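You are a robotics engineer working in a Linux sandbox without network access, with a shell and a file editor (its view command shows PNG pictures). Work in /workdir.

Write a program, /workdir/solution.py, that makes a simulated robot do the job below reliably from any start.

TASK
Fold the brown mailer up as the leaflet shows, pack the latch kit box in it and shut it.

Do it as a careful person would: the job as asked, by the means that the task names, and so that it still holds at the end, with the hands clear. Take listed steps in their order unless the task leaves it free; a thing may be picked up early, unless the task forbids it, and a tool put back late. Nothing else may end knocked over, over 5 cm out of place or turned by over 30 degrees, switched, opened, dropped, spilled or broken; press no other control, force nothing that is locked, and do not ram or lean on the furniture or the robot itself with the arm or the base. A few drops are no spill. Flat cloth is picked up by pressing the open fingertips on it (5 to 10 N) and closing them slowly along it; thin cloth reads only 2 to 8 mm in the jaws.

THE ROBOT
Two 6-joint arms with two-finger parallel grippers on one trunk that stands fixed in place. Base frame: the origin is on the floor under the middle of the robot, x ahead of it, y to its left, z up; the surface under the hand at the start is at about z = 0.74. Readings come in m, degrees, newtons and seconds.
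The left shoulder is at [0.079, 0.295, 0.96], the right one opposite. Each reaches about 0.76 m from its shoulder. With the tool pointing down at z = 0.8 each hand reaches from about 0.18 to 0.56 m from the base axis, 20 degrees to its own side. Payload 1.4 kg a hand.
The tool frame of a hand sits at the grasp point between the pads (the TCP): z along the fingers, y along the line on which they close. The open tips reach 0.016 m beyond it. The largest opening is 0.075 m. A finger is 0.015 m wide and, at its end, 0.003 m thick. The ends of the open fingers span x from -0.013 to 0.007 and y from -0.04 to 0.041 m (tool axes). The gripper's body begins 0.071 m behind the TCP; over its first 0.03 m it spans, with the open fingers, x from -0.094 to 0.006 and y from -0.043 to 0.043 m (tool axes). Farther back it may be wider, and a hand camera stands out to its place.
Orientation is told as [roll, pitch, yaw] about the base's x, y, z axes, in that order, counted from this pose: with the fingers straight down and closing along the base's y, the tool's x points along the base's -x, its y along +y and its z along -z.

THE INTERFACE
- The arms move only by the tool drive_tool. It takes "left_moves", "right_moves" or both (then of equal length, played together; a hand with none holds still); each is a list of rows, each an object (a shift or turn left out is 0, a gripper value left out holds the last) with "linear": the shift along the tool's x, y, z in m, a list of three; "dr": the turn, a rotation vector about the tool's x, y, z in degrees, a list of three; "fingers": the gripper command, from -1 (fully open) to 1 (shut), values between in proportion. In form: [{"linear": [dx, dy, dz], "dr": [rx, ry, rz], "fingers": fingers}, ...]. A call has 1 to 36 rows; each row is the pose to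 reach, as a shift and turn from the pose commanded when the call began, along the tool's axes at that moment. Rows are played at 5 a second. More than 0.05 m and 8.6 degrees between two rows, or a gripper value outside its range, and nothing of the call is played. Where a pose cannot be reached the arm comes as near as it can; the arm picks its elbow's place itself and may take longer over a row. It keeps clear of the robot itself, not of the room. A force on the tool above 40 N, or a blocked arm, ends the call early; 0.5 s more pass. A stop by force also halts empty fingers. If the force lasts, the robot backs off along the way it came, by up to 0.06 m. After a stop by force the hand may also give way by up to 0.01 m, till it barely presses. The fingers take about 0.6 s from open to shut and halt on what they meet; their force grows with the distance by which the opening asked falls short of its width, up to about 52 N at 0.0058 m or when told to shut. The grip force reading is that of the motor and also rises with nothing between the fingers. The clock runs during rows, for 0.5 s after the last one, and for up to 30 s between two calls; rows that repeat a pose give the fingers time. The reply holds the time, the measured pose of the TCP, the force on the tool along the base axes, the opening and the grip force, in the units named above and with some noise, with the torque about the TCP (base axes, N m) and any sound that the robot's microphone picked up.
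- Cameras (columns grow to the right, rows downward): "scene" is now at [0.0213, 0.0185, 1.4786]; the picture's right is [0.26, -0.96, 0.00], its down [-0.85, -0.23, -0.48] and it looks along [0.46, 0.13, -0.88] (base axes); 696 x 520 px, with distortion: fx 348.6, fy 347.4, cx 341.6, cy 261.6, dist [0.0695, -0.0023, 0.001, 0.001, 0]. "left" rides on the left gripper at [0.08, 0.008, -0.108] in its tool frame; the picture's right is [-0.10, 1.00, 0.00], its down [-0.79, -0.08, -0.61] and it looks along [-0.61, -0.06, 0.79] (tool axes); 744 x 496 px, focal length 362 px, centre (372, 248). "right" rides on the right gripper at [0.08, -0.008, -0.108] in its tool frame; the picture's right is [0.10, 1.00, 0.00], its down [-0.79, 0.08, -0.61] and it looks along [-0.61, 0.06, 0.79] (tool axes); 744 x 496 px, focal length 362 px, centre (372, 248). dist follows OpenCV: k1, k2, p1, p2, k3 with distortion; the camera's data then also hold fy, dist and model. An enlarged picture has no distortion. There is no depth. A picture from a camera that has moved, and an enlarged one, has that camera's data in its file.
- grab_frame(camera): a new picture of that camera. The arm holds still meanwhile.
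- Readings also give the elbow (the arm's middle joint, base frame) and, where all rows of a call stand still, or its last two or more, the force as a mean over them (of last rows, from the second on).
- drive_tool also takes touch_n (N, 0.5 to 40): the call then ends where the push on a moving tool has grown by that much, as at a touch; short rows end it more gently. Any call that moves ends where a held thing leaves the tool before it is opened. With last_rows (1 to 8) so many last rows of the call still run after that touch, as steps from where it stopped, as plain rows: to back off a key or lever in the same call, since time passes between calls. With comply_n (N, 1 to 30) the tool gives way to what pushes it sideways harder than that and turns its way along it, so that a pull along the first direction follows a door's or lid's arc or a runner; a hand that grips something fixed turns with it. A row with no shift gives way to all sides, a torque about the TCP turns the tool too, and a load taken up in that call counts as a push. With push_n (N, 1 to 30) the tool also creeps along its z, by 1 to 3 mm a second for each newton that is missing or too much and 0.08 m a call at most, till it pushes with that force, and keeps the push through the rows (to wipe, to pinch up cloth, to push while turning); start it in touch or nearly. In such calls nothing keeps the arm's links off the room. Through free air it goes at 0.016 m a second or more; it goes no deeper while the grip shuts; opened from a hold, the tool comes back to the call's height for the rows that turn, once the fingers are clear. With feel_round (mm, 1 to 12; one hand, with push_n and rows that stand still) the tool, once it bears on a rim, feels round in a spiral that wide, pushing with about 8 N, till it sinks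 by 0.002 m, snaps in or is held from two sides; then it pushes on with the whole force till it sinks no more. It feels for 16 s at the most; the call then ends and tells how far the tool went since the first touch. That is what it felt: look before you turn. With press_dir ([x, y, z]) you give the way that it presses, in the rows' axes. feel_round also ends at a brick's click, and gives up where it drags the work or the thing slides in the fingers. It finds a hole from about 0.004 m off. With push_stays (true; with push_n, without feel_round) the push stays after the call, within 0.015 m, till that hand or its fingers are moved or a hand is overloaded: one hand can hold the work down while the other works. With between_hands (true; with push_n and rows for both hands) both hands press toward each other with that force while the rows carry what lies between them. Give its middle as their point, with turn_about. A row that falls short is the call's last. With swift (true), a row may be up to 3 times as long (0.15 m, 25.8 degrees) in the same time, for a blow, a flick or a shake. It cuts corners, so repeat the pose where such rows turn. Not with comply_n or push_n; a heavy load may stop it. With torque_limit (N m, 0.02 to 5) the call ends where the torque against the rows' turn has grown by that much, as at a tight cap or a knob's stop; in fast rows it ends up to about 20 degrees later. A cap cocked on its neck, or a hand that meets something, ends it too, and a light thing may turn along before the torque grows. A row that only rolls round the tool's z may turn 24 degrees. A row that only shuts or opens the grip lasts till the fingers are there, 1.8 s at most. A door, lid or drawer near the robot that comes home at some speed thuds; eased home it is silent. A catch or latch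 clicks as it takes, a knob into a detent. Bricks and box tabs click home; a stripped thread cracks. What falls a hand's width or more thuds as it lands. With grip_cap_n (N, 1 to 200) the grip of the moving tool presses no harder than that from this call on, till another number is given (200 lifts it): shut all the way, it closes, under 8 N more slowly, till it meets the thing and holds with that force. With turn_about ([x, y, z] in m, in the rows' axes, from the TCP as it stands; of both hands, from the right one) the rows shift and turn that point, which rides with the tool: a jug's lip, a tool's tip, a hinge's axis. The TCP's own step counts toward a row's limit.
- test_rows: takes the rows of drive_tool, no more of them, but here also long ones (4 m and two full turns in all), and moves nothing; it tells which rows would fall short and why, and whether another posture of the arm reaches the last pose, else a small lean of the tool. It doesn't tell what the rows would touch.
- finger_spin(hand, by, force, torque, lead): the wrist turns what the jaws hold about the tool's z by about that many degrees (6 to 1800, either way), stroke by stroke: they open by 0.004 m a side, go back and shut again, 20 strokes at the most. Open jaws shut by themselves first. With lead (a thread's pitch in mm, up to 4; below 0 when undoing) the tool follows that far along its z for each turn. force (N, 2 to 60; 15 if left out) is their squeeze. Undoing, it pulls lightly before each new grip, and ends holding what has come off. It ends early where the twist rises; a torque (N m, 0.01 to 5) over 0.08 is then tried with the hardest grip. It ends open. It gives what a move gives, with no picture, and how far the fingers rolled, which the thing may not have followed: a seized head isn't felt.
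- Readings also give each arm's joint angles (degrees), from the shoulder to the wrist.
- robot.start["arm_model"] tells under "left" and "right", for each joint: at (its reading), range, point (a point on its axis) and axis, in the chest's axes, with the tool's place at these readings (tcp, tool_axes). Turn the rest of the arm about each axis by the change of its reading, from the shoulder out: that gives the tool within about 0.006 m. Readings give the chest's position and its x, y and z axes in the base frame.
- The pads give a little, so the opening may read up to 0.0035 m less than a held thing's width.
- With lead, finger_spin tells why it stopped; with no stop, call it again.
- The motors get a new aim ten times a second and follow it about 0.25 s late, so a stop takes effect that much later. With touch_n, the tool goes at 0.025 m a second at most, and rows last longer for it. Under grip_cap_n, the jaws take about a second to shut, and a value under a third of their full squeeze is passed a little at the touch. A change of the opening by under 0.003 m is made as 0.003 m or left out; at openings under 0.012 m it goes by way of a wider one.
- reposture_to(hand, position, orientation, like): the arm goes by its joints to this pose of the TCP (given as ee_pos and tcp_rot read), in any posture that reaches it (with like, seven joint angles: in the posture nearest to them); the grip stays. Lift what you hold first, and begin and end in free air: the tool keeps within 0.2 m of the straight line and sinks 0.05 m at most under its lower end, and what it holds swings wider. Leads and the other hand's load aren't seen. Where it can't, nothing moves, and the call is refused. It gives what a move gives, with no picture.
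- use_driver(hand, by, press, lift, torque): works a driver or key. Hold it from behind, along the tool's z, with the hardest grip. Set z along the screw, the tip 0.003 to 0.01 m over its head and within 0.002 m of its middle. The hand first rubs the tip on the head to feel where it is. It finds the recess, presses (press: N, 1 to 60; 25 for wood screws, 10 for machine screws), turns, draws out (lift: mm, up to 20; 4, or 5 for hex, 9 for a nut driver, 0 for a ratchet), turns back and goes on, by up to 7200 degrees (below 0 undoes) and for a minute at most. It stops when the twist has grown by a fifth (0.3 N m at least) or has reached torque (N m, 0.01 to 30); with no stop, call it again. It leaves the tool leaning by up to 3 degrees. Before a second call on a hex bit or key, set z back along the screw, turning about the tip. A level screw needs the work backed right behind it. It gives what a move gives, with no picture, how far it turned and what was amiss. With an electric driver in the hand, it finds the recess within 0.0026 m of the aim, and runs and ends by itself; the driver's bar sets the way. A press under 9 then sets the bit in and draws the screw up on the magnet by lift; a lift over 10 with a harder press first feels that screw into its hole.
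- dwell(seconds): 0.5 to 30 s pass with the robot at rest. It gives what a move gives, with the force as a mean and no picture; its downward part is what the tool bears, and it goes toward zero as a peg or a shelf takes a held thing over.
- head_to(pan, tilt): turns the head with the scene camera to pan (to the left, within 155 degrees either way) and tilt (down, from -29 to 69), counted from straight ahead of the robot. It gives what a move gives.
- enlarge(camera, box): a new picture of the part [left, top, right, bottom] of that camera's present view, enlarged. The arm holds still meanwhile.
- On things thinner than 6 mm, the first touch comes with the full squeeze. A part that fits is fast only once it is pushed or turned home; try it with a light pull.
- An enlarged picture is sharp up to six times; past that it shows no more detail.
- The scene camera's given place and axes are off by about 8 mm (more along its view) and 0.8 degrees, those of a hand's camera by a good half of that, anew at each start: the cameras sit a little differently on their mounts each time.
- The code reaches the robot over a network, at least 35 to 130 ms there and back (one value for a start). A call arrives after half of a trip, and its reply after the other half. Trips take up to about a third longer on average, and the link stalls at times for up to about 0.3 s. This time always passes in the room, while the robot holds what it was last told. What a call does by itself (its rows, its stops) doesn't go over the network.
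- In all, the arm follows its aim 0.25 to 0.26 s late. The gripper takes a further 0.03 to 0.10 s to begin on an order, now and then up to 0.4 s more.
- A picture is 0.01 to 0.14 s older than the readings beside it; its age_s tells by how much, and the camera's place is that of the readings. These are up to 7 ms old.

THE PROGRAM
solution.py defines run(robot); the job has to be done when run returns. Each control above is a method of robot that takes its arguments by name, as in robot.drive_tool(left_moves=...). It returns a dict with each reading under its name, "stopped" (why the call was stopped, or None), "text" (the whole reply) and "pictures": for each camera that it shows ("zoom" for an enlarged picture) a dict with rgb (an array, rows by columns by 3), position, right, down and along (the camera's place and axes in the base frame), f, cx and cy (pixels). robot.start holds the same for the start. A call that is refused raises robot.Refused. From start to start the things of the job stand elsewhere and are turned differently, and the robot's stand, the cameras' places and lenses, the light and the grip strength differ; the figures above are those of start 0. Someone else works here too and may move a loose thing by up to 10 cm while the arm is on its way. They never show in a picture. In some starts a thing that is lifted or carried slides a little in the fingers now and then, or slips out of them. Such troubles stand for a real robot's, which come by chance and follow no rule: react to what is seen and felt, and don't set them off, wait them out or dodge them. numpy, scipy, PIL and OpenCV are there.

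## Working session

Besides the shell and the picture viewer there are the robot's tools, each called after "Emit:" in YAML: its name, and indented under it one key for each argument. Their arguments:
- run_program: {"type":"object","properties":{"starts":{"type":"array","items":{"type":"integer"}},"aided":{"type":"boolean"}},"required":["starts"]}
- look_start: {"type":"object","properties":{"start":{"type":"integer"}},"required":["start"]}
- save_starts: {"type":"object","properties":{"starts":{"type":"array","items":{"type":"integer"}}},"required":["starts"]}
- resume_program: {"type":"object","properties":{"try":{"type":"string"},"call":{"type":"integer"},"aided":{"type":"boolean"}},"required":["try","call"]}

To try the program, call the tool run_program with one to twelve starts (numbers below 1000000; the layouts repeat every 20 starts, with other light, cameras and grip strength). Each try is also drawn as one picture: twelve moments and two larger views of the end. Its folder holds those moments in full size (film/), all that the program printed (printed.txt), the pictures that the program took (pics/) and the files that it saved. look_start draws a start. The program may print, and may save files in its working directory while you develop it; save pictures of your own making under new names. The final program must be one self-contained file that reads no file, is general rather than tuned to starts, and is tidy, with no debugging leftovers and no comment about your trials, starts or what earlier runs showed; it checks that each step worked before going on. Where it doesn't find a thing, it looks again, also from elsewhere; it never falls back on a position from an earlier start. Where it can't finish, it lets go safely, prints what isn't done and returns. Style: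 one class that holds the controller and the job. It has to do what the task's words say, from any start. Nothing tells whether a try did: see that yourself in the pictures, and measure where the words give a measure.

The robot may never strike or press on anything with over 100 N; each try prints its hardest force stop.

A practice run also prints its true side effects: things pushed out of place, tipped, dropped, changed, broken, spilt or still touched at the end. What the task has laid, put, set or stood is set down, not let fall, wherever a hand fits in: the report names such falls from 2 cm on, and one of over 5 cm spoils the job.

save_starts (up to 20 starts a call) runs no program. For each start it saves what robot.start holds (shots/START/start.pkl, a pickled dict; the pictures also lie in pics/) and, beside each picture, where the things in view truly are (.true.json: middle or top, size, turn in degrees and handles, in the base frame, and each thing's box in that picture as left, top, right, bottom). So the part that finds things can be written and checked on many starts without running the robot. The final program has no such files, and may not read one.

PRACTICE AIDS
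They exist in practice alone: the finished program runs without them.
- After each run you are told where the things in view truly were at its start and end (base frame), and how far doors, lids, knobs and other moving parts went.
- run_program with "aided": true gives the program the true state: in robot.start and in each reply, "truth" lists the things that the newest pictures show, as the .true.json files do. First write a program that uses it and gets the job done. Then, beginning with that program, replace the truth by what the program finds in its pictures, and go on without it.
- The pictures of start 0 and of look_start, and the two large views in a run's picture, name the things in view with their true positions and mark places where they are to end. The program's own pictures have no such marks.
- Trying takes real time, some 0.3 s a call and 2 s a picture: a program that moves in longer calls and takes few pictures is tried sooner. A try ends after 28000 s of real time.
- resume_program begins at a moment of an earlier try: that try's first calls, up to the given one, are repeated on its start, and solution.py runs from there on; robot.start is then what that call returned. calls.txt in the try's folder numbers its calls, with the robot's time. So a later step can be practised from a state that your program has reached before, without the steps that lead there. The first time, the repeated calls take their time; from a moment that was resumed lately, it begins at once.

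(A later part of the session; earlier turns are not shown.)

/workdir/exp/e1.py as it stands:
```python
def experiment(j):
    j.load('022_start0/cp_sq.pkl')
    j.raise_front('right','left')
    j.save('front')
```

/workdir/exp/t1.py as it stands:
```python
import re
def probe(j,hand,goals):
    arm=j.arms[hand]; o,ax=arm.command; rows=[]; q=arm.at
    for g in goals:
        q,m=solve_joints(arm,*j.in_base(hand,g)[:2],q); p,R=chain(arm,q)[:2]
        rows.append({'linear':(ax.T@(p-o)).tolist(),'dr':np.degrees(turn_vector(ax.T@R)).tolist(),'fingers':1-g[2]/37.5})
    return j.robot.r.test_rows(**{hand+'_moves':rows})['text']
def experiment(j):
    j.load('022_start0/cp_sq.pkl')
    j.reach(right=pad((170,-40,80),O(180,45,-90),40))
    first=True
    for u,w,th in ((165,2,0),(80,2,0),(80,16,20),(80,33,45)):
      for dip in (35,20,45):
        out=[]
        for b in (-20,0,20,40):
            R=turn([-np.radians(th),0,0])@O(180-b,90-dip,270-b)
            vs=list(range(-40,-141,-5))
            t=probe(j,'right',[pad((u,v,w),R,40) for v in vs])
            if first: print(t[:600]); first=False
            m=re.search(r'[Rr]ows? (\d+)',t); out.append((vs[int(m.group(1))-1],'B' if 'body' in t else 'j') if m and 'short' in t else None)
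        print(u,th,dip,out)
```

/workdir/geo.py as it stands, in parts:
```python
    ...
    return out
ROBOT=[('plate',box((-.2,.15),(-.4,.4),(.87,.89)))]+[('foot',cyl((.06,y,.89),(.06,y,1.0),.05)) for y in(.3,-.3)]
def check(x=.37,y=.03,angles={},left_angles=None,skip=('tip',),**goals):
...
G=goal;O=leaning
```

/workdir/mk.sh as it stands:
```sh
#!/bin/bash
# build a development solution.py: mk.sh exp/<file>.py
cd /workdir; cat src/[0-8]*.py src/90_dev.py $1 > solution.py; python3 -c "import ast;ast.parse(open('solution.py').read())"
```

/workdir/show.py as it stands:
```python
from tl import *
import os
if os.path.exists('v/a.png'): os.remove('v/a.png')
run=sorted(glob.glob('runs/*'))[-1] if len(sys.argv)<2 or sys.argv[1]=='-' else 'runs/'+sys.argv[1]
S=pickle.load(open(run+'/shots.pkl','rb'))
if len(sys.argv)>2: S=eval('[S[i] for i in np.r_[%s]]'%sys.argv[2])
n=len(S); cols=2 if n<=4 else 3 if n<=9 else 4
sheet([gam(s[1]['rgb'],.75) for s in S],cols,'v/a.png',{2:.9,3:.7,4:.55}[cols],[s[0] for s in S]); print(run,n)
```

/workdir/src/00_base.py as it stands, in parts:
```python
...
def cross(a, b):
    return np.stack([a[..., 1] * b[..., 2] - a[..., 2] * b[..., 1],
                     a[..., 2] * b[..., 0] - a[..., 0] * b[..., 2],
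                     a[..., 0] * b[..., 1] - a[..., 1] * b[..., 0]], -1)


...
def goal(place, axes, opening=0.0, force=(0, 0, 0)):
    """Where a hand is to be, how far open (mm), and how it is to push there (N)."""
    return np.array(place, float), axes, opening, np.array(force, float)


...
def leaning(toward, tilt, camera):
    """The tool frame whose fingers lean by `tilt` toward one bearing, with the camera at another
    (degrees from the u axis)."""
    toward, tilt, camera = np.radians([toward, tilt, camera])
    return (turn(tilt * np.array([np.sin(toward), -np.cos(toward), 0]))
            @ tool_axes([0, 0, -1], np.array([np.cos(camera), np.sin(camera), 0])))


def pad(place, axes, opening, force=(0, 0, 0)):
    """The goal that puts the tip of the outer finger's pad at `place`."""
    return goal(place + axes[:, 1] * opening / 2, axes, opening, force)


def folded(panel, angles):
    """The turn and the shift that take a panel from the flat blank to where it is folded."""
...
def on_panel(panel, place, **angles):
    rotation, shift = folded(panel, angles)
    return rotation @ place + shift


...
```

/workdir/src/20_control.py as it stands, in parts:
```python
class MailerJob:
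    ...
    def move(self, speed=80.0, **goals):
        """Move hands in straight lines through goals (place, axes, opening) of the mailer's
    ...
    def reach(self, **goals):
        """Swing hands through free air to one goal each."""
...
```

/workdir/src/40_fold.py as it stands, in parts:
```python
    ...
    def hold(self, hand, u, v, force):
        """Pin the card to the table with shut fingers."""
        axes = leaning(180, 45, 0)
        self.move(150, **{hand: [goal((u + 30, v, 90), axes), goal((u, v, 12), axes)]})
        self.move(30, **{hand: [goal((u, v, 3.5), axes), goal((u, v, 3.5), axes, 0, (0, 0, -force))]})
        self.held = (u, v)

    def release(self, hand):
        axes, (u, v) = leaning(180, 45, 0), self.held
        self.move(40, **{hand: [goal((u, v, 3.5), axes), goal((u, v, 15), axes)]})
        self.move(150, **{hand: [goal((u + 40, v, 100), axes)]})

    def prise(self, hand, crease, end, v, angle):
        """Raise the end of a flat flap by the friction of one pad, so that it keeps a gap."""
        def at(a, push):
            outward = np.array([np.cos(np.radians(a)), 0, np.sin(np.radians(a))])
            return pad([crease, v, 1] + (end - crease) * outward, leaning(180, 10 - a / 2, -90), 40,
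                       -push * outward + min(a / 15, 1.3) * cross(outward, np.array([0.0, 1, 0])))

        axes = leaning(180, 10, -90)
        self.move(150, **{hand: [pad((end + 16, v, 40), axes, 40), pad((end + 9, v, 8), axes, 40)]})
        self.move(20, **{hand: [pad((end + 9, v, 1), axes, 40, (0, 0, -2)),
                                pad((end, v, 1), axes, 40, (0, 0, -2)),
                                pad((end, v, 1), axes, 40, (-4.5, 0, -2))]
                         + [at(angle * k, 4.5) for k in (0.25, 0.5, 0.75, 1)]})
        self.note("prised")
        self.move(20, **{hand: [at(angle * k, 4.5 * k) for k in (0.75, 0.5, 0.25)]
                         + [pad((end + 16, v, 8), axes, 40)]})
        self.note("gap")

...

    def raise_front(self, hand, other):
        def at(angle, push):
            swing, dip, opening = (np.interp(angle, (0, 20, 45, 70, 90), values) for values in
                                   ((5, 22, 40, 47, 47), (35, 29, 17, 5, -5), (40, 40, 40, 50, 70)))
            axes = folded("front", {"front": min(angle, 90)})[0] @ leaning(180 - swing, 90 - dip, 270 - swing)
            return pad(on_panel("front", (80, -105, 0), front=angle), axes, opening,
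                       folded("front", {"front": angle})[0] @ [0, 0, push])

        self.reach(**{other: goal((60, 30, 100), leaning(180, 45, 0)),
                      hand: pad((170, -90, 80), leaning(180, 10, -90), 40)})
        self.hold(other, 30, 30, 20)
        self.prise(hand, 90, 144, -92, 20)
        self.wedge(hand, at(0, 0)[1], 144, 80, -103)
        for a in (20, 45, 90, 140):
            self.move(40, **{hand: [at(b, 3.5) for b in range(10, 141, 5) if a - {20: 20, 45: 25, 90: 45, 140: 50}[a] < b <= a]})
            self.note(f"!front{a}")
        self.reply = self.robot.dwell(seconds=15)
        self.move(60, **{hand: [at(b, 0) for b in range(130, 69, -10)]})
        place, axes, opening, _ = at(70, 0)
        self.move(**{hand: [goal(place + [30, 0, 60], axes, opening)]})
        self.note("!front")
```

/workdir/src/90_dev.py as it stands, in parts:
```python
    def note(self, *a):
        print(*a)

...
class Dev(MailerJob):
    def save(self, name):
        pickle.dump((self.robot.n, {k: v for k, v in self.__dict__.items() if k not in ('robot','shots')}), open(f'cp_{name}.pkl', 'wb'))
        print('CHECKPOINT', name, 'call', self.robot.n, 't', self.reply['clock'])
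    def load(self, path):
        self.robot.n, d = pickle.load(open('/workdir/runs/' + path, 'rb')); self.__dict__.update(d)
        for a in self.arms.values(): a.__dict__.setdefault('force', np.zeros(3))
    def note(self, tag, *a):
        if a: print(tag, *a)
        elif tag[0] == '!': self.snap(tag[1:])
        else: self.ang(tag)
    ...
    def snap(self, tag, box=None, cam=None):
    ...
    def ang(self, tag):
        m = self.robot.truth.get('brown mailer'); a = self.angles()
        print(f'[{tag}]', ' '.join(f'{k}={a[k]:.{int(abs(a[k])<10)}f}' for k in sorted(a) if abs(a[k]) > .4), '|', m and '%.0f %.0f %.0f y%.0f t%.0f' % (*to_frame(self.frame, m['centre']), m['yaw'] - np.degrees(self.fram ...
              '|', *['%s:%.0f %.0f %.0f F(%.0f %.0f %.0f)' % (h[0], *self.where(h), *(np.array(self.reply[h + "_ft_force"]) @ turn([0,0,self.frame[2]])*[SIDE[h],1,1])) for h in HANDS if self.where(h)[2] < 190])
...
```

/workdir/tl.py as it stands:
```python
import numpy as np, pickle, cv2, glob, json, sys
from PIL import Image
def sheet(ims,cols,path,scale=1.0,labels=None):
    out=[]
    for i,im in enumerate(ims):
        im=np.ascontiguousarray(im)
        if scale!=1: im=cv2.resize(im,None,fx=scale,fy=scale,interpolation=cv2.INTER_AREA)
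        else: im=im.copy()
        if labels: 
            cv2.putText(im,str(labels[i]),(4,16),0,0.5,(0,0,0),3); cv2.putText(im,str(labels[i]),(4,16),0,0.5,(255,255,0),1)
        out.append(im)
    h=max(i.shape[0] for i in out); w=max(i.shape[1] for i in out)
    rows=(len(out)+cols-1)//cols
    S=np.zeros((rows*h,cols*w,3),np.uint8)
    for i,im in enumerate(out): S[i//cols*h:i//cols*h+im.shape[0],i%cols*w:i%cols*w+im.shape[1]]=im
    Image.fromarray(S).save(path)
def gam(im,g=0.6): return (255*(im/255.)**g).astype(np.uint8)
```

```bash
cd /workdir && sed -i "s/box((-.2,.15),(-.4,.4),(.87,.89))/box((-.2,.168),(-.4,.4),(.6,.838))/; s/cyl((.06,y,.89)/cyl((.06,y,.84)/" geo.py && python3 - <<'E'
s=open('src/40_fold.py').read()
s=s.replace("((5, 22, 40, 47, 47), (35, 29, 17, 5, -5)","((-14, 5, 38, 47, 47), (35, 35, 19, 5, -5)")
s=s.replace("(80, -105, 0)","(80, -102, 0)").replace("144, 80, -103)","144, 80, -102)")
open('src/40_fold.py','w').write(s)
E
./mk.sh exp/e1.py
```

```text
(no output)
```

Emit:
resume_program:
  try: "022_start0"
  call: 111
  aided: true

```text
start 0: the program ran to its end; ended at 206 s after 21 calls; force stops 2, the hardest at 40 N; side effects: none; picture: runs/025_start0/film.png
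truly, at the start (base frame, m): brown mailer middle [0.375, 0.164, 0.741], turned -127.0 degrees; latch kit box middle [0.454, -0.119, 0.754], turned -2.0 degrees; brown mailer inside top [0.379, 0.162, 0.743], turned -127.0 degrees; brown mailer front wall middle [0.303, 0.218, 0.741], turned to 0.0 degrees (shut 90.0, open 0.0); brown mailer left front ear middle [0.373, 0.311, 0.741], turned to -0.0 degrees (shut 90.0, open 0.0); brown mailer left outer wall middle [0.45, 0.264, 0.741], turned to -0.0 degrees (shut 90.0, open 0.0); brown mailer right front ear middle [0.234, 0.124, 0.741], turned to -0.0 degrees (shut 90.0, open 0.0); brown mailer right outer wall middle [0.301, 0.064, 0.741], turned to -0.0 degrees (shut 90.0, open 0.0); brown mailer back wall middle [0.448, 0.11, 0.741], turned to -0.0 degrees (shut 90.0, open 0.0); brown mailer left wall top middle [0.471, 0.292, 0.741], turned to 0.0 degrees (shut 90.0, open 0.0); brown mailer left back ear middle [0.516, 0.204, 0.741], turned to 0.0 degrees (shut 90.0, open 0.0); brown mailer right wall top middle [0.28, 0.036, 0.741], turned to 0.0 degrees (shut 90.0, open 0.0); brown mailer left inner wall middle [0.491, 0.32, 0.741], turned to 0.0 degrees (shut 90.0, open 0.0); brown mailer right back ear middle [0.378, 0.018, 0.741], turned to 0.0 degrees (shut 90.0, open 0.0); brown mailer right inner wall middle [0.259, 0.008, 0.741], turned to 0.0 degrees (shut 90.0, open 0.0); brown mailer lid middle [0.519, 0.057, 0.741], turned to -0.0 degrees (shut 90.0, open 0.0)
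truly, at the end (base frame, m): brown mailer middle [0.384, 0.069, 0.742], turned -102.0 degrees; latch kit box middle [0.551, -0.234, 0.754], turned 60.0 degrees; brown mailer inside top [0.388, 0.068, 0.743], turned -102.0 degrees; brown mailer back wall middle [0.473, 0.05, 0.742], turned to -0.0 degrees (shut 90.0, open 0.0); brown mailer front wall middle [0.296, 0.087, 0.742], turned to 1.3 degrees (shut 90.0, open 0.0); brown mailer right wall top middle [0.351, -0.088, 0.742], turned to -0.0 degrees (shut 90.0, open 0.0); brown mailer right inner wall middle [0.344, -0.121, 0.742], turned to 0.2 degrees (shut 90.0, open 0.0); brown mailer right front ear middle [0.274, -0.024, 0.754], turned to 25.7 degrees (shut 90.0, open 0.0); brown mailer left outer wall middle [0.41, 0.191, 0.742], turned to 0.0 degrees (shut 90.0, open 0.0); brown mailer right outer wall middle [0.359, -0.054, 0.742], turned to -0.0 degrees (shut 90.0, open 0.0); brown mailer left back ear middle [0.496, 0.164, 0.742], turned to 0.1 degrees (shut 90.0, open 0.0); brown mailer right back ear middle [0.448, -0.063, 0.742], turned to 0.0 degrees (shut 90.0, open 0.0); brown mailer left front ear middle [0.321, 0.201, 0.742], turned to 0.0 degrees (shut 90.0, open 0.0); brown mailer left wall top middle [0.417, 0.225, 0.742], turned to 0.4 degrees (shut 90.0, open 0.0); brown mailer lid middle [0.56, 0.032, 0.742], turned to 0.0 degrees (shut 90.0, open 0.0); brown mailer left inner wall middle [0.424, 0.259, 0.742], turned to -0.0 degrees (shut 90.0, open 0.0)
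truly, parts that move: brown mailer front wall turns from 90 (shut) to 0 (open) degrees: 0 at the start, 0 to 1.8 on the way, 1.3 at the end; brown mailer left front ear turns from 90 (shut) to 0 (open) degrees: -0 at the start, -0 to -0 on the way, 0 at the end; brown mailer left outer wall turns from 90 (shut) to 0 (open) degrees: -0 at the start, -0 to 0.1 on the way, 0 at the end; brown mailer right front ear turns from 90 (shut) to 0 (open) degrees: -0 at the start, -0 to 54.7 on the way, 25.7 at the end; brown mailer right outer wall turns from 90 (shut) to 0 (open) degrees: -0 at the start, -0 to -0 on the way, -0 at the end; brown mailer back wall turns from 90 (shut) to 0 (open) degrees: -0 at the start, -0 to 0.6 on the way, -0 at the end; brown mailer left wall top turns from 90 (shut) to 0 (open) degrees: 0 at the start, 0 to 0.4 on the way, 0.4 at the end; brown mailer left back ear turns from 90 (shut) to 0 (open) degrees: 0 at the start, 0 to 0.1 on the way, 0.1 at the end
[prised] eRF=19 | 6 1 1 y-0 t0 | l:35 25 -1 F(0 -1 22) r:120 -89 19 F(6 -1 1)
[gap] eRF=5.1 | 6 1 1 y-0 t0 | l:35 25 -1 F(1 -0 22) r:141 -94 10 F(-0 -0 -0)
   STOPPED call 119 stopped in row 6 (right hand): the force on the tool passed its limit at 40 N (the readings are from after the stop); the commanded pose is now the me
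[wedged] eRF=5.1 | 7 1 1 y-0 t0 | l:28 29 6 F(-0 -0 0) r:140 -104 19 F(0 -0 0)
   STOPPED call 121 stopped in row 3 (right hand): the force on the tool passed its limit at 40 N (the readings are from after the stop); the commanded pose is now the me
[front20] eRF=6.9 | 6 2 1 y-0 t0 | l:31 30 5 F(-1 1 1) r:129 -105 19 F(0 1 -0)
[front45] B=0.6 F=1.8 eRF=55 | -19 12 2 y-8 t1 | l:31 31 5 F(1 0 1) r:74 -65 46 F(1 -0 -2)
[front90] F=1.3 eRF=26 | -34 21 2 y-10 t0 | l:30 31 5 F(0 1 1) r:82 -6 53 F(-1 -1 0)
[front140] F=1.3 eRF=26 | -34 21 2 y-10 t0 | l:30 31 5 F(-0 -0 -1) r:87 16 26 F(0 -1 1)
[front] F=1.3 eRF=26 | -34 21 2 y-10 t0 | l:30 31 5 F(-0 0 0) r:106 -50 108 F(0 2 -1)
CHECKPOINT front call 132 t 205.6
```

```bash
cd /workdir && python3 show.py
```

```text
runs/025_start0 6
```

View /workdir/v/a.png

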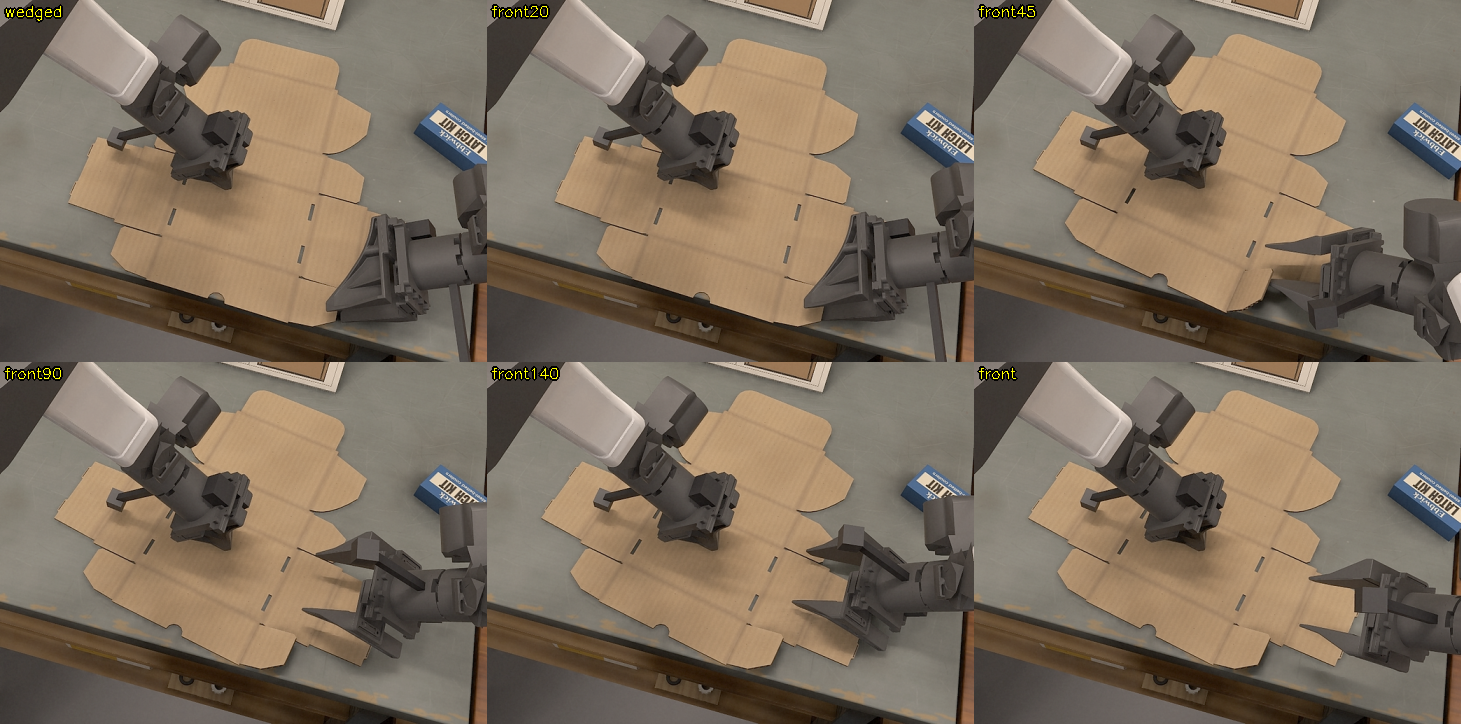

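```bash
cd /workdir && sed -n '116,123p' runs/025_start0/calls.txt | cut -c1-400; cat > exp/e1.py <<'E'
def experiment(j):
    j.load('022_start0/cp_sq.pkl'); hand='right'
    j.reach(left=goal((60, 30, 100), leaning(180, 45, 0)), right=pad((170, -90, 80), leaning(180, 10, -90), 40))
    j.hold('left', 30, 30, 20)
    j.prise(hand, 90, 144, -92, 20); j.save('gap')
    axes=leaning(194,55,284); v=-102
    j.move(right=[pad((169, v, 20), axes, 40), pad((159, v, 8), axes, 40)]); j.ang('a'); print(j.reply['right_joint angles'])
    for u in (154,148,143,138,130,120,110,100,90,80):
        j.move(25,right=[pad((u, v, 1.5), axes, 40, (-1, 0, -1))]); j.ang(str(u))
        if j.reply['stopped']: print(j.reply['text']); j.snap('stop',((100,400),(-150,100),(0,100))); j.snap('c',cam='right'); break
E
./mk.sh exp/e1.py
```

```text
116 169.3 s drive_tool
117 171.5 s drive_tool
118 173.9 s drive_tool
119 175.6 s drive_tool
120 175.6 s enlarge
121 176.8 s drive_tool
122 176.9 s enlarge
123 180.7 s drive_tool
```

Emit:
resume_program:
  try: "022_start0"
  call: 111
  aided: true

```text
start 0: the program ran to its end; ended at 183 s after 17 calls; force stops 0; side effects: spares mailer is still touched; spares mailer right front ear is still touched; picture: runs/026_start0/film.png
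truly, at the start (base frame, m): brown mailer middle [0.375, 0.164, 0.741], turned -127.0 degrees; latch kit box middle [0.454, -0.119, 0.754], turned -2.0 degrees; brown mailer inside top [0.379, 0.162, 0.743], turned -127.0 degrees; brown mailer front wall middle [0.303, 0.218, 0.741], turned to 0.0 degrees (shut 90.0, open 0.0); brown mailer left front ear middle [0.373, 0.311, 0.741], turned to -0.0 degrees (shut 90.0, open 0.0); brown mailer left outer wall middle [0.45, 0.264, 0.741], turned to -0.0 degrees (shut 90.0, open 0.0); brown mailer right front ear middle [0.234, 0.124, 0.741], turned to -0.0 degrees (shut 90.0, open 0.0); brown mailer right outer wall middle [0.301, 0.064, 0.741], turned to -0.0 degrees (shut 90.0, open 0.0); brown mailer back wall middle [0.448, 0.11, 0.741], turned to -0.0 degrees (shut 90.0, open 0.0); brown mailer left wall top middle [0.471, 0.292, 0.741], turned to 0.0 degrees (shut 90.0, open 0.0); brown mailer left back ear middle [0.516, 0.204, 0.741], turned to 0.0 degrees (shut 90.0, open 0.0); brown mailer right wall top middle [0.28, 0.036, 0.741], turned to 0.0 degrees (shut 90.0, open 0.0); brown mailer left inner wall middle [0.491, 0.32, 0.741], turned to 0.0 degrees (shut 90.0, open 0.0); brown mailer right back ear middle [0.378, 0.018, 0.741], turned to 0.0 degrees (shut 90.0, open 0.0); brown mailer right inner wall middle [0.259, 0.008, 0.741], turned to 0.0 degrees (shut 90.0, open 0.0); brown mailer lid middle [0.519, 0.057, 0.741], turned to -0.0 degrees (shut 90.0, open 0.0)
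truly, at the end (base frame, m): brown mailer middle [0.364, 0.033, 0.741], turned -93.0 degrees; latch kit box middle [0.551, -0.234, 0.754], turned 60.0 degrees; brown mailer inside top [0.368, 0.033, 0.743], turned -93.0 degrees; brown mailer right front ear middle [0.269, -0.071, 0.759], turned to 41.5 degrees (shut 90.0, open 0.0); brown mailer back wall middle [0.454, 0.028, 0.742], turned to 0.0 degrees (shut 90.0, open 0.0); brown mailer left outer wall middle [0.371, 0.158, 0.742], turned to 0.2 degrees (shut 90.0, open 0.0); brown mailer front wall middle [0.274, 0.038, 0.742], turned to 0.2 degrees (shut 90.0, open 0.0); brown mailer right outer wall middle [0.357, -0.092, 0.742], turned to 0.0 degrees (shut 90.0, open 0.0); brown mailer left back ear middle [0.459, 0.144, 0.742], turned to 0.2 degrees (shut 90.0, open 0.0); brown mailer right wall top middle [0.355, -0.126, 0.742], turned to 0.4 degrees (shut 90.0, open 0.0); brown mailer left wall top middle [0.372, 0.193, 0.742], turned to 0.4 degrees (shut 90.0, open 0.0); brown mailer right inner wall middle [0.353, -0.161, 0.742], turned to -0.0 degrees (shut 90.0, open 0.0); brown mailer left front ear middle [0.281, 0.154, 0.742], turned to 0.0 degrees (shut 90.0, open 0.0); brown mailer lid middle [0.543, 0.024, 0.742], turned to -0.0 degrees (shut 90.0, open 0.0); brown mailer left inner wall middle [0.374, 0.227, 0.742], turned to -0.0 degrees (shut 90.0, open 0.0); brown mailer left lid wing middle [0.549, 0.129, 0.742], turned to 0.2 degrees (shut 90.0, open 0.0)
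truly, parts that move: brown mailer front wall turns from 90 (shut) to 0 (open) degrees: 0 at the start, 0 to 0.2 on the way, 0.2 at the end; brown mailer left front ear turns from 90 (shut) to 0 (open) degrees: -0 at the start, -0 to -0 on the way, 0 at the end; brown mailer left outer wall turns from 90 (shut) to 0 (open) degrees: -0 at the start, -0 to 0.2 on the way, 0.2 at the end; brown mailer right front ear turns from 90 (shut) to 0 (open) degrees: -0 at the start, -0 to 41.5 on the way, 41.5 at the end; brown mailer right outer wall turns from 90 (shut) to 0 (open) degrees: -0 at the start, -0 to -0 on the way, 0 at the end; brown mailer back wall turns from 90 (shut) to 0 (open) degrees: -0 at the start, -0 to -0 on the way, 0 at the end; brown mailer left wall top turns from 90 (shut) to 0 (open) degrees: 0 at the start, 0 to 0.4 on the way, 0.4 at the end; brown mailer left back ear turns from 90 (shut) to 0 (open) degrees: 0 at the start, 0 to 0.2 on the way, 0.2 at the end
[prised] eRF=20 | 6 1 1 y-0 t0 | l:35 25 -1 F(-0 -1 22) r:119 -89 19 F(6 -1 0)
[gap] eRF=4.6 | 6 1 1 y-0 t0 | l:35 26 -1 F(0 -1 21) r:142 -94 10 F(-1 1 -1)
CHECKPOINT gap call 117 t 171.5
[a] eRF=4.6 | 6 1 1 y-0 t0 | l:35 26 -1 F(0 -1 22) r:151 -105 21 F(-0 -0 1)
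[11.0, 34.7, 0.0, 137.2, 5.6, 34.9, 0.4]
[154] eRF=4.6 | 6 1 1 y-0 t0 | l:35 25 -1 F(-0 -1 21) r:146 -105 18 F(4 0 5)
[148] eRF=4.6 | 6 1 1 y-0 t0 | l:35 25 -1 F(-1 -1 21) r:141 -105 18 F(3 1 3)
[143] eRF=4.6 | 6 1 1 y-0 t0 | l:35 25 -1 F(-0 -0 21) r:136 -104 18 F(6 2 6)
[138] eRF=5.7 | 6 1 1 y-0 t0 | l:35 25 -1 F(-1 1 22) r:132 -104 18 F(1 1 2)
[130] eRF=11 | 6 1 1 y-0 t0 | l:35 25 -1 F(-1 -1 21) r:125 -103 18 F(7 2 5)
[120] eRF=11 | 6 1 1 y-0 t0 | l:35 25 -1 F(1 -0 22) r:123 -103 18 F(13 1 8)
[110] eRF=20 | 3 2 1 y-1 t0 | l:37 26 -1 F(2 -1 22) r:106 -107 18 F(4 0 5)
[100] eRF=27 | 3 2 1 y-1 t0 | l:37 26 -1 F(1 -1 23) r:93 -104 18 F(4 -1 3)
[90] eRF=33 | 3 2 1 y-1 t0 | l:37 26 -1 F(1 -1 22) r:85 -103 18 F(4 1 3)
[80] eRF=42 | 3 2 1 y-1 t0 | l:37 26 -1 F(1 -1 22) r:78 -103 18 F(7 1 6)
```

```bash
cd /workdir && python3 - <<'E'
s=open('src/40_fold.py').read()
a=s.index("    def prise("); b=s.index("    def raise_front")
s=s[:a]+'''    def scoop(self, hand, crease, end, v, swing=0):
        """Catch the end of a flat flap with one pad, lift it, and tilt the finger in under it."""
        def at(w, tilt, push, under=0):
            slope = w / (end - crease)
            outward = np.array([np.sqrt(1 - slope ** 2), 0, slope])
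            turned = swing * (tilt - 10) / 55
            return pad([crease - under, v, 1] + (end - crease) * outward,
                       leaning(180 - turned, tilt, 270 - turned), 40, [0, 0, 1] - push * outward)

        axes = leaning(180, 10, -90)
        self.move(150, **{hand: [pad((end + 14, v, 40), axes, 40), pad((end + 7, v, 8), axes, 40)]})
        self.move(20, **{hand: [pad((end + 7, v, 1), axes, 40, (0, 0, -2)),
                                pad((end, v, 1), axes, 40, (0, 0, -1.5)),
                                pad((end, v, 1), axes, 40, (-4.5, 0, -1.5)),
                                at(4, 10, 4.5), at(9, 15, 4.5)]})
        self.note("lifted")
        self.move(20, **{hand: [at(12, 30, 4)]})
        self.note("t30")
        self.move(20, **{hand: [at(14, 48, 3)]})
        self.note("t48")
        self.move(20, **{hand: [at(13, 65, 1, 10)]})
        self.note("!scooped")

'''+s[b:]
a=s.index("    def raise_front")
s=s[:a]+'''    def raise_front(self, hand, other):
        def at(angle, push):
            u, swing, dip, opening = (np.interp(angle, (0, 20, 45, 70, 90), values) for values in (
                (99, 84, 80, 80, 80), (-14, -5, 30, 45, 45), (25, 28, 17, 5, -5), (40, 40, 40, 50, 70)))
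            axes = folded("front", {"front": min(angle, 90)})[0] @ leaning(180 - swing, 90 - dip, 270 - swing)
            return pad(on_panel("front", (u, -102, max(0, 4 - angle / 3)), front=angle), axes, opening,
                       folded("front", {"front": angle})[0] @ [0, 0, push])

        self.reach(**{other: goal((60, 30, 100), leaning(180, 45, 0)),
                      hand: pad((170, -90, 80), leaning(180, 10, -90), 40)})
        self.hold(other, 20, 20, 20)
        self.scoop(hand, 90, 144, -95, -14)
        self.move(30, **{hand: [at(0, 0.5)]})
        self.note("in")
        last = 0
        for a in (10, 20, 45, 90, 140):
            self.move(40, **{hand: [at(b, 3.5) for b in range(last + 5, a + 1, 5)]})
            last = a
            self.note(f"!front{a}")
        self.reply = self.robot.dwell(seconds=15)
        self.move(60, **{hand: [at(b, 0) for b in range(130, 69, -10)]})
        place, axes, opening, _ = at(70, 0)
        self.move(**{hand: [goal(place + [30, 0, 60], axes, opening)]})
        self.note("!front")

'''
open('src/40_fold.py','w').write(s)
E
cat > exp/e1.py <<'E'
def experiment(j):
    j.load('022_start0/cp_sq.pkl')
    j.raise_front('right','left')
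    j.save('front')
E
./mk.sh exp/e1.py; cat > o.py <<'E'
from geo import *
for th in (0,10,20,30,45,60,70,90,140):
    u, b, e, op = (np.interp(th, (0, 20, 45, 70, 90), values) for values in ((99, 84, 80, 80, 80), (-14, -5, 30, 45, 45), (25, 28, 17, 5, -5), (40, 40, 40, 50, 70)))
    R=folded('front',{'front':min(th,90)})[0]@O(180-b,90-e,270-b)
    g=pad(on_panel('front',(u,-102,0),front=th),R,op)
    print(th,check(.357,angles={'front':th,'front_ear':10},right=g,left=G((20,20,3),O(180,45,0)),skip=('tip',)))
E
python3 o.py
```

```text
0 r [ 18  44 130  -4  25  10] z 19:body rob 25:camera/plate card 0:finger/Rfront_ear | l [ 26  35 121  -1  50 -55] z 25:camera rob 60:- card 60:- | hands 127:finger/finger
10 r [ 19  45 129  -5  24  21] z 10:body rob 28:camera/plate card 0:finger/Rfront_ear | l [ 26  35 121  -1  50 -55] z 25:camera rob 60:- card 60:- | hands 121:finger/finger
20 r [ 19  46 127  -3  25  32] z 2:body rob 34:camera/plate card 2:finger/Rfront_ear | l [ 26  35 121  -1  50 -55] z 25:camera rob 60:- card 60:- | hands 113:finger/finger
30 r [ 17  45 139 -30  27  61] z -5:body rob 32:camera/plate card 0:finger/Rfront_ear | l [ 26  35 121  -1  50 -55] z 25:camera rob 60:- card 60:- | hands 110:finger/tip
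45 r [ 19  39 151 -48  42  92] z 7:body rob 59:camera/plate card 0:finger/Rfront_ear | l [ 26  35 121  -1  50 -55] z 25:camera rob 60:- card 60:- | hands 104:finger/tip
60 r [ 20  34 152 -41  48 105] z 20:body rob 60:- card 0:finger/Rfront_ear | l [ 26  35 121  -1  50 -55] z 25:camera rob 60:- card 60:- | hands 97:finger/tip
70 r [ 21  29 150 -31  53 111] z 33:body rob 60:- card 0:finger/Rfront_ear | l [ 26  35 121  -1  50 -55] z 25:camera rob 60:- card 60:- | hands 95:finger/tip
90 r [ 18  31 141 -15  49 116] MISS2 z 37:body rob 60:- card 0:finger/Rfront_ear | l [ 26  35 121  -1  50 -55] z 25:camera rob 60:- card 40:body/Rfront | hands 97:tip/tip
140 r [ 16  37 134 -14  49 116] z 23:body rob 60:- card 7:finger/Rfront_ear | l [ 26  35 121  -1  50 -55] z 25:camera rob 60:- card 17:finger/Rfront | hands 95:tip/tip
```

```bash
cd /workdir && cat > o.py <<'E'
from geo import *
for th in (0,8,15,22,30,38,45,60,70,90,140):
    u, b, e, op = (np.interp(th, (0, 15, 30, 45, 70, 90), values) for values in ((99, 88, 82, 80, 80, 80), (-14, -4, 18, 38, 43, 42), (25, 33, 32, 21, 7, -5), (40, 40, 40, 40, 50, 70)))
    R=folded('front',{'front':min(th,90)})[0]@O(180-b,90-e,270-b)
    g=pad(on_panel('front',(u,-102,0),front=th),R,op)
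    print(th,check(.357,angles={'front':th,'front_ear':10},right=g,skip=('tip','finger')))
E
python3 o.py; python3 - <<'E'
s=open('/workdir/src/40_fold.py').read()
s=s.replace("(0, 20, 45, 70, 90), values","(0, 15, 30, 45, 70, 90), values").replace("(99, 84, 80, 80, 80), (-14, -5, 30, 45, 45), (25, 28, 17, 5, -5), (40, 40, 40, 50, 70)","(99, 88, 82, 80, 80, 80), (-14, -4, 18, 38, 43, 42), (25, 33, 32, 21, 7, -5), (40, 40, 40, 40, 50, 70)")
open('/workdir/src/40_fold.py','w').write(s)
E
./mk.sh exp/e1.py
```

```text
0 r [ 18  44 130  -4  25  10] z 19:body rob 25:camera/plate card 35:body/Rfront_ear | 
8 r [ 19  43 131  -7  28  22] z 17:body rob 24:camera/plate card 33:body/Rfront_ear | 
15 r [ 20  42 130  -4  31  31] z 15:body rob 26:camera/plate card 32:body/Rfront_ear | 
22 r [ 20  40 135 -15  34  48] z 12:body rob 27:camera/plate card 31:body/Rfront_ear | 
30 r [ 20  37 140 -21  39  65] z 14:body rob 45:camera/plate card 30:body/Rfront_ear | 
38 r [ 21  35 147 -32  44  81] z 16:body rob 57:camera/plate card 31:body/Rfront_ear | 
45 r [ 22  31 152 -37  51  94] z 24:body rob 60:- card 34:body/Rfront_ear | 
60 r [ 21  31 150 -32  50 103] z 26:body rob 60:- card 35:body/Rfront_ear | 
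70 r [ 20  30 148 -27  50 109] z 29:body rob 60:- card 37:body/Rfront_ear | 
90 r [ 17  33 141 -18  46 116] MISS2 z 31:body rob 60:- card 40:body/Rfront_ear | 
140 r [ 15  39 134 -17  46 116] z 17:body rob 60:- card 45:body/Rfront_ear | 
```

Emit:
resume_program:
  try: "022_start0"
  call: 111
  aided: true

```text
start 0: the program ran to its end; ended at 205 s after 24 calls; force stops 0; side effects: spares mailer is still touched; picture: runs/027_start0/film.png
truly, at the start (base frame, m): brown mailer middle [0.375, 0.164, 0.741], turned -127.0 degrees; latch kit box middle [0.454, -0.119, 0.754], turned -2.0 degrees; brown mailer inside top [0.379, 0.162, 0.743], turned -127.0 degrees; brown mailer front wall middle [0.303, 0.218, 0.741], turned to 0.0 degrees (shut 90.0, open 0.0); brown mailer left front ear middle [0.373, 0.311, 0.741], turned to -0.0 degrees (shut 90.0, open 0.0); brown mailer left outer wall middle [0.45, 0.264, 0.741], turned to -0.0 degrees (shut 90.0, open 0.0); brown mailer right front ear middle [0.234, 0.124, 0.741], turned to -0.0 degrees (shut 90.0, open 0.0); brown mailer right outer wall middle [0.301, 0.064, 0.741], turned to -0.0 degrees (shut 90.0, open 0.0); brown mailer back wall middle [0.448, 0.11, 0.741], turned to -0.0 degrees (shut 90.0, open 0.0); brown mailer left wall top middle [0.471, 0.292, 0.741], turned to 0.0 degrees (shut 90.0, open 0.0); brown mailer left back ear middle [0.516, 0.204, 0.741], turned to 0.0 degrees (shut 90.0, open 0.0); brown mailer right wall top middle [0.28, 0.036, 0.741], turned to 0.0 degrees (shut 90.0, open 0.0); brown mailer left inner wall middle [0.491, 0.32, 0.741], turned to 0.0 degrees (shut 90.0, open 0.0); brown mailer right back ear middle [0.378, 0.018, 0.741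], turned to 0.0 degrees (shut 90.0, open 0.0); brown mailer right inner wall middle [0.259, 0.008, 0.741], turned to 0.0 degrees (shut 90.0, open 0.0); brown mailer lid middle [0.519, 0.057, 0.741], turned to -0.0 degrees (shut 90.0, open 0.0)
truly, at the end (base frame, m): brown mailer middle [0.363, 0.03, 0.741], turned -92.0 degrees; latch kit box middle [0.551, -0.234, 0.754], turned 60.0 degrees; brown mailer inside top [0.367, 0.03, 0.743], turned -92.0 degrees; brown mailer back wall middle [0.454, 0.027, 0.741], turned to 0.0 degrees (shut 90.0, open 0.0); brown mailer left outer wall middle [0.367, 0.155, 0.741], turned to 0.0 degrees (shut 90.0, open 0.0); brown mailer front wall middle [0.273, 0.032, 0.742], turned to 0.0 degrees (shut 90.0, open 0.0); brown mailer left back ear middle [0.456, 0.143, 0.742], turned to 0.1 degrees (shut 90.0, open 0.0); brown mailer right front ear middle [0.271, -0.084, 0.742], turned to 0.0 degrees (shut 90.0, open 0.0); brown mailer right outer wall middle [0.36, -0.095, 0.741], turned to 0.0 degrees (shut 90.0, open 0.0); brown mailer right wall top middle [0.359, -0.13, 0.742], turned to -0.0 degrees (shut 90.0, open 0.0); brown mailer left wall top middle [0.368, 0.19, 0.742], turned to 0.4 degrees (shut 90.0, open 0.0); brown mailer left front ear middle [0.278, 0.149, 0.742], turned to 0.0 degrees (shut 90.0, open 0.0); brown mailer right inner wall middle [0.358, -0.164, 0.742], turned to 0.0 degrees (shut 90.0, open 0.0); brown mailer right back ear middle [0.449, -0.089, 0.742], turned to 0.0 degrees (shut 90.0, open 0.0); brown mailer lid middle [0.543, 0.024, 0.742], turned to -0.0 degrees (shut 90.0, open 0.0); brown mailer left inner wall middle [0.369, 0.224, 0.742], turned to -0.0 degrees (shut 90.0, open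 0.0)
truly, parts that move: brown mailer front wall turns from 90 (shut) to 0 (open) degrees: 0 at the start, 0 to 0 on the way, 0 at the end; brown mailer left front ear turns from 90 (shut) to 0 (open) degrees: -0 at the start, -0 to -0 on the way, 0 at the end; brown mailer left outer wall turns from 90 (shut) to 0 (open) degrees: -0 at the start, -0 to -0 on the way, 0 at the end; brown mailer right front ear turns from 90 (shut) to 0 (open) degrees: -0 at the start, -0 to 10 on the way, 0 at the end; brown mailer right outer wall turns from 90 (shut) to 0 (open) degrees: -0 at the start, -0 to -0 on the way, 0 at the end; brown mailer back wall turns from 90 (shut) to 0 (open) degrees: -0 at the start, -0 to -0 on the way, 0 at the end; brown mailer left wall top turns from 90 (shut) to 0 (open) degrees: 0 at the start, 0 to 0.4 on the way, 0.4 at the end; brown mailer left back ear turns from 90 (shut) to 0 (open) degrees: 0 at the start, 0 to 0.1 on the way, 0.1 at the end
[lifted] eRF=7.4 | 6 1 1 y-0 t0 | l:26 15 -1 F(2 -1 22) r:123 -94 14 F(3 1 -0)
[t30] eRF=10 | 6 1 1 y-0 t0 | l:25 15 -1 F(1 -1 21) r:125 -96 21 F(3 0 0)
[t48]  | 6 1 1 y-0 t0 | l:25 15 -1 F(1 -1 22) r:123 -92 33 F(-1 -1 1)
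[scooped]  | 6 1 1 y-0 t0 | l:25 15 -1 F(1 -1 22) r:123 -96 35 F(-1 -1 1)
[in]  | 6 1 1 y-0 t0 | l:25 15 -1 F(1 -1 22) r:92 -106 23 F(1 -0 1)
[front10]  | 6 1 1 y-0 t0 | l:25 15 -1 F(1 -1 22) r:79 -99 38 F(1 0 -0)
[front20]  | 6 1 1 y-0 t0 | l:25 15 -1 F(1 -1 23) r:71 -90 41 F(0 1 -1)
[front45]  | 6 1 1 y-0 t0 | l:25 15 -1 F(2 -2 23) r:70 -57 53 F(0 0 1)
[front90]  | 6 1 1 y-0 t0 | l:25 15 -1 F(0 -1 22) r:83 -5 49 F(0 -1 0)
[front140]  | 6 1 1 y-0 t0 | l:25 15 -1 F(2 -1 21) r:86 16 29 F(2 -2 6)
[front]  | 6 1 1 y-0 t0 | l:25 15 -1 F(2 -1 22) r:109 -50 108 F(-1 -1 -0)
CHECKPOINT front call 135 t 204.9
```

```bash
cd /workdir && python3 show.py
```

```text
runs/027_start0 7
```

View /workdir/v/a.png

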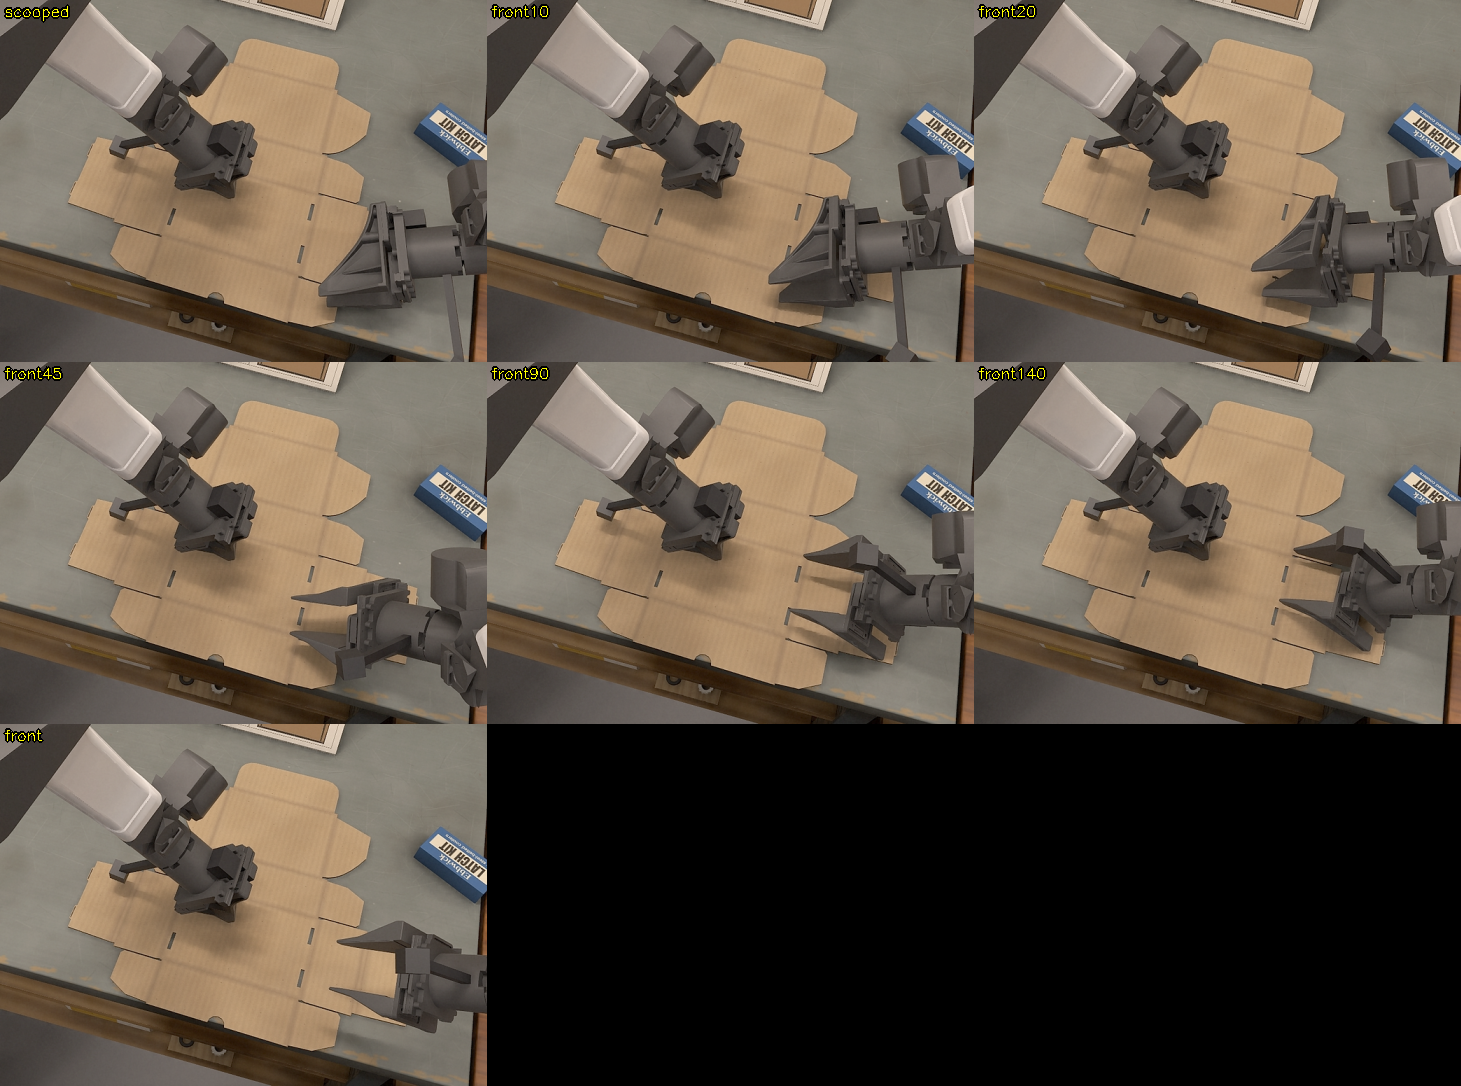

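```bash
cd /workdir && head -14 runs/018_start12/printed.txt; cat > exp/e2.py <<'E'
def experiment(j):
    j.load('022_start0/cp_sq.pkl')
    def prise(hand, crease, end, v, angle, F, k, up, tilt=10):
        def at(a, push):
            outward = np.array([np.cos(np.radians(a)), 0, np.sin(np.radians(a))])
            return pad([crease, v, 1] + (end - crease) * outward, leaning(180, tilt - a *k, -90), 40,
                       -push * outward + min(a / 15, up) * cross(outward, np.array([0.0, 1, 0])))
        axes = leaning(180, tilt, -90)
        j.move(150, **{hand: [pad((end + 14, v, 60), axes, 40), pad((end + 7, v, 8), axes, 40)]})
        j.move(20, **{hand: [pad((end + 7, v, 1), axes, 40, (0, 0, -2)), pad((end, v, 1), axes, 40, (0, 0, -2)), pad((end, v, 1), axes, 40, (-F, 0, -2))]+[at(a,F) for a in (5,10,15,20)]}); j.ang('20')
        j.move(20, **{hand: [at(a,F) for a in range(25,angle+1,5)]}); j.ang('top')
        j.reply=j.robot.dwell(seconds=3)
        j.move(20, **{hand: [at(angle-20*(1-k), F * k) for k in (0.75, 0.5, 0.25,0)]+ [pad((end + 16, v, 18), axes, 40)]}); j.ang(f'  gap F{F} k{k} a{angle}')
        j.move(150, **{hand: [pad((end + 16, v, 80), axes, 40)]})
    for hand,other,P in (('right','left',((4.5,1,35,5),(6,1,35,5))),('left','right',((6,.5,35,10),(4.5,1,35,0)))):
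        j.reach(**{other:goal((60, 30, 100), leaning(180, 45, 0)), hand:pad((170, -90, 80), leaning(180, 10, -90), 40)})
        j.hold(other, 40, 0, 20)
        for v,(F,k,a,t) in zip((-92,80),P): prise(hand,90,144,v,a,F,k,1.3,t)
        j.release(other)
E
./mk.sh exp/e2.py
```

```text
[push] iL=1.3 oL=13 tL=5.3 | -9 -4 1 y-0 t0 | l:-124 -86 5 F(-4 -2 3) r:76 -6 -1 F(1 -0 18)
[half] eLF=8.2 iL=1.3 oL=13 tL=5.3 | -9 -4 1 y-0 t0 | l:-123 -86 11 F(-4 -1 -1) r:76 -6 -1 F(1 1 19)
[lift20] eLF=19 iL=1.3 oL=13 tL=5.3 | -9 -4 1 y-0 t0 | l:-120 -86 19 F(-5 -1 -0) r:76 -6 -1 F(1 -0 17)
[off] eLF=2.7 iL=1.3 oL=13 tL=5.3 | -9 -4 1 y-0 t0 | l:-141 -88 7 F(0 1 -0) r:76 -6 -1 F(1 -1 17)
[push] eLF=2.7 iL=1.3 oL=13 tL=5.3 | -9 -4 1 y-0 t0 | l:-124 -86 5 F(-6 -2 3) r:76 -6 -1 F(0 1 18)
[half] eLF=16 iL=1.3 oL=13 tL=5.3 | -9 -4 1 y-0 t0 | l:-121 -86 15 F(-5 0 -1) r:76 -6 -1 F(1 0 18)
[lift30] eLF=4.3 iL=1.3 oL=13 tL=5.3 | -9 -4 1 y1 t0 | l:-136 -81 28 F(-1 -1 -1) r:76 -6 -1 F(-1 -1 19)
[off] eLF=4.3 iL=1.3 oL=13 tL=5.3 | -9 -4 1 y1 t0 | l:-140 -86 17 F(-0 2 -1) r:76 -6 -1 F(1 1 17)
[push] eLF=4.3 iL=1.3 oL=13 tL=5.3 | -9 -4 1 y-0 t0 | l:-123 84 5 F(-5 -1 4) r:76 -6 -1 F(1 1 18)
[half] eLB=21 eLF=4.3 iL=1.3 oL=13 tL=5.3 | -9 -4 1 y-0 t0 | l:-119 84 21 F(-4 1 1) r:76 -6 -1 F(1 0 18)
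[lift40] eLB=5.6 eLF=4.3 iL=1.3 oL=13 tL=5.3 | -9 -4 1 y-0 t0 | l:-125 86 33 F(-1 -5 1) r:76 -6 -1 F(1 0 18)
[off] eLB=5.6 iL=1.2 oL=13 tL=5.2 | -9 -4 1 y-0 t0 | l:-140 82 24 F(1 0 -0) r:76 -6 -1 F(1 -1 17)
[30] eLB=5.6 eLF=4.3 iL=11 oL=32 tL=16 | -9 -4 1 y-0 t0 | l:-143 -1 21 F(-2 -2 3) r:76 -6 -1 F(0 1 19)
[to50] eLB=5.6 eLF=4.3 iL=6.4 oL=44 tL=11 | -9 -4 1 y-0 t0 | l:-133 -0 32 F(-4 2 1) r:76 -6 -1 F(1 1 18)
```

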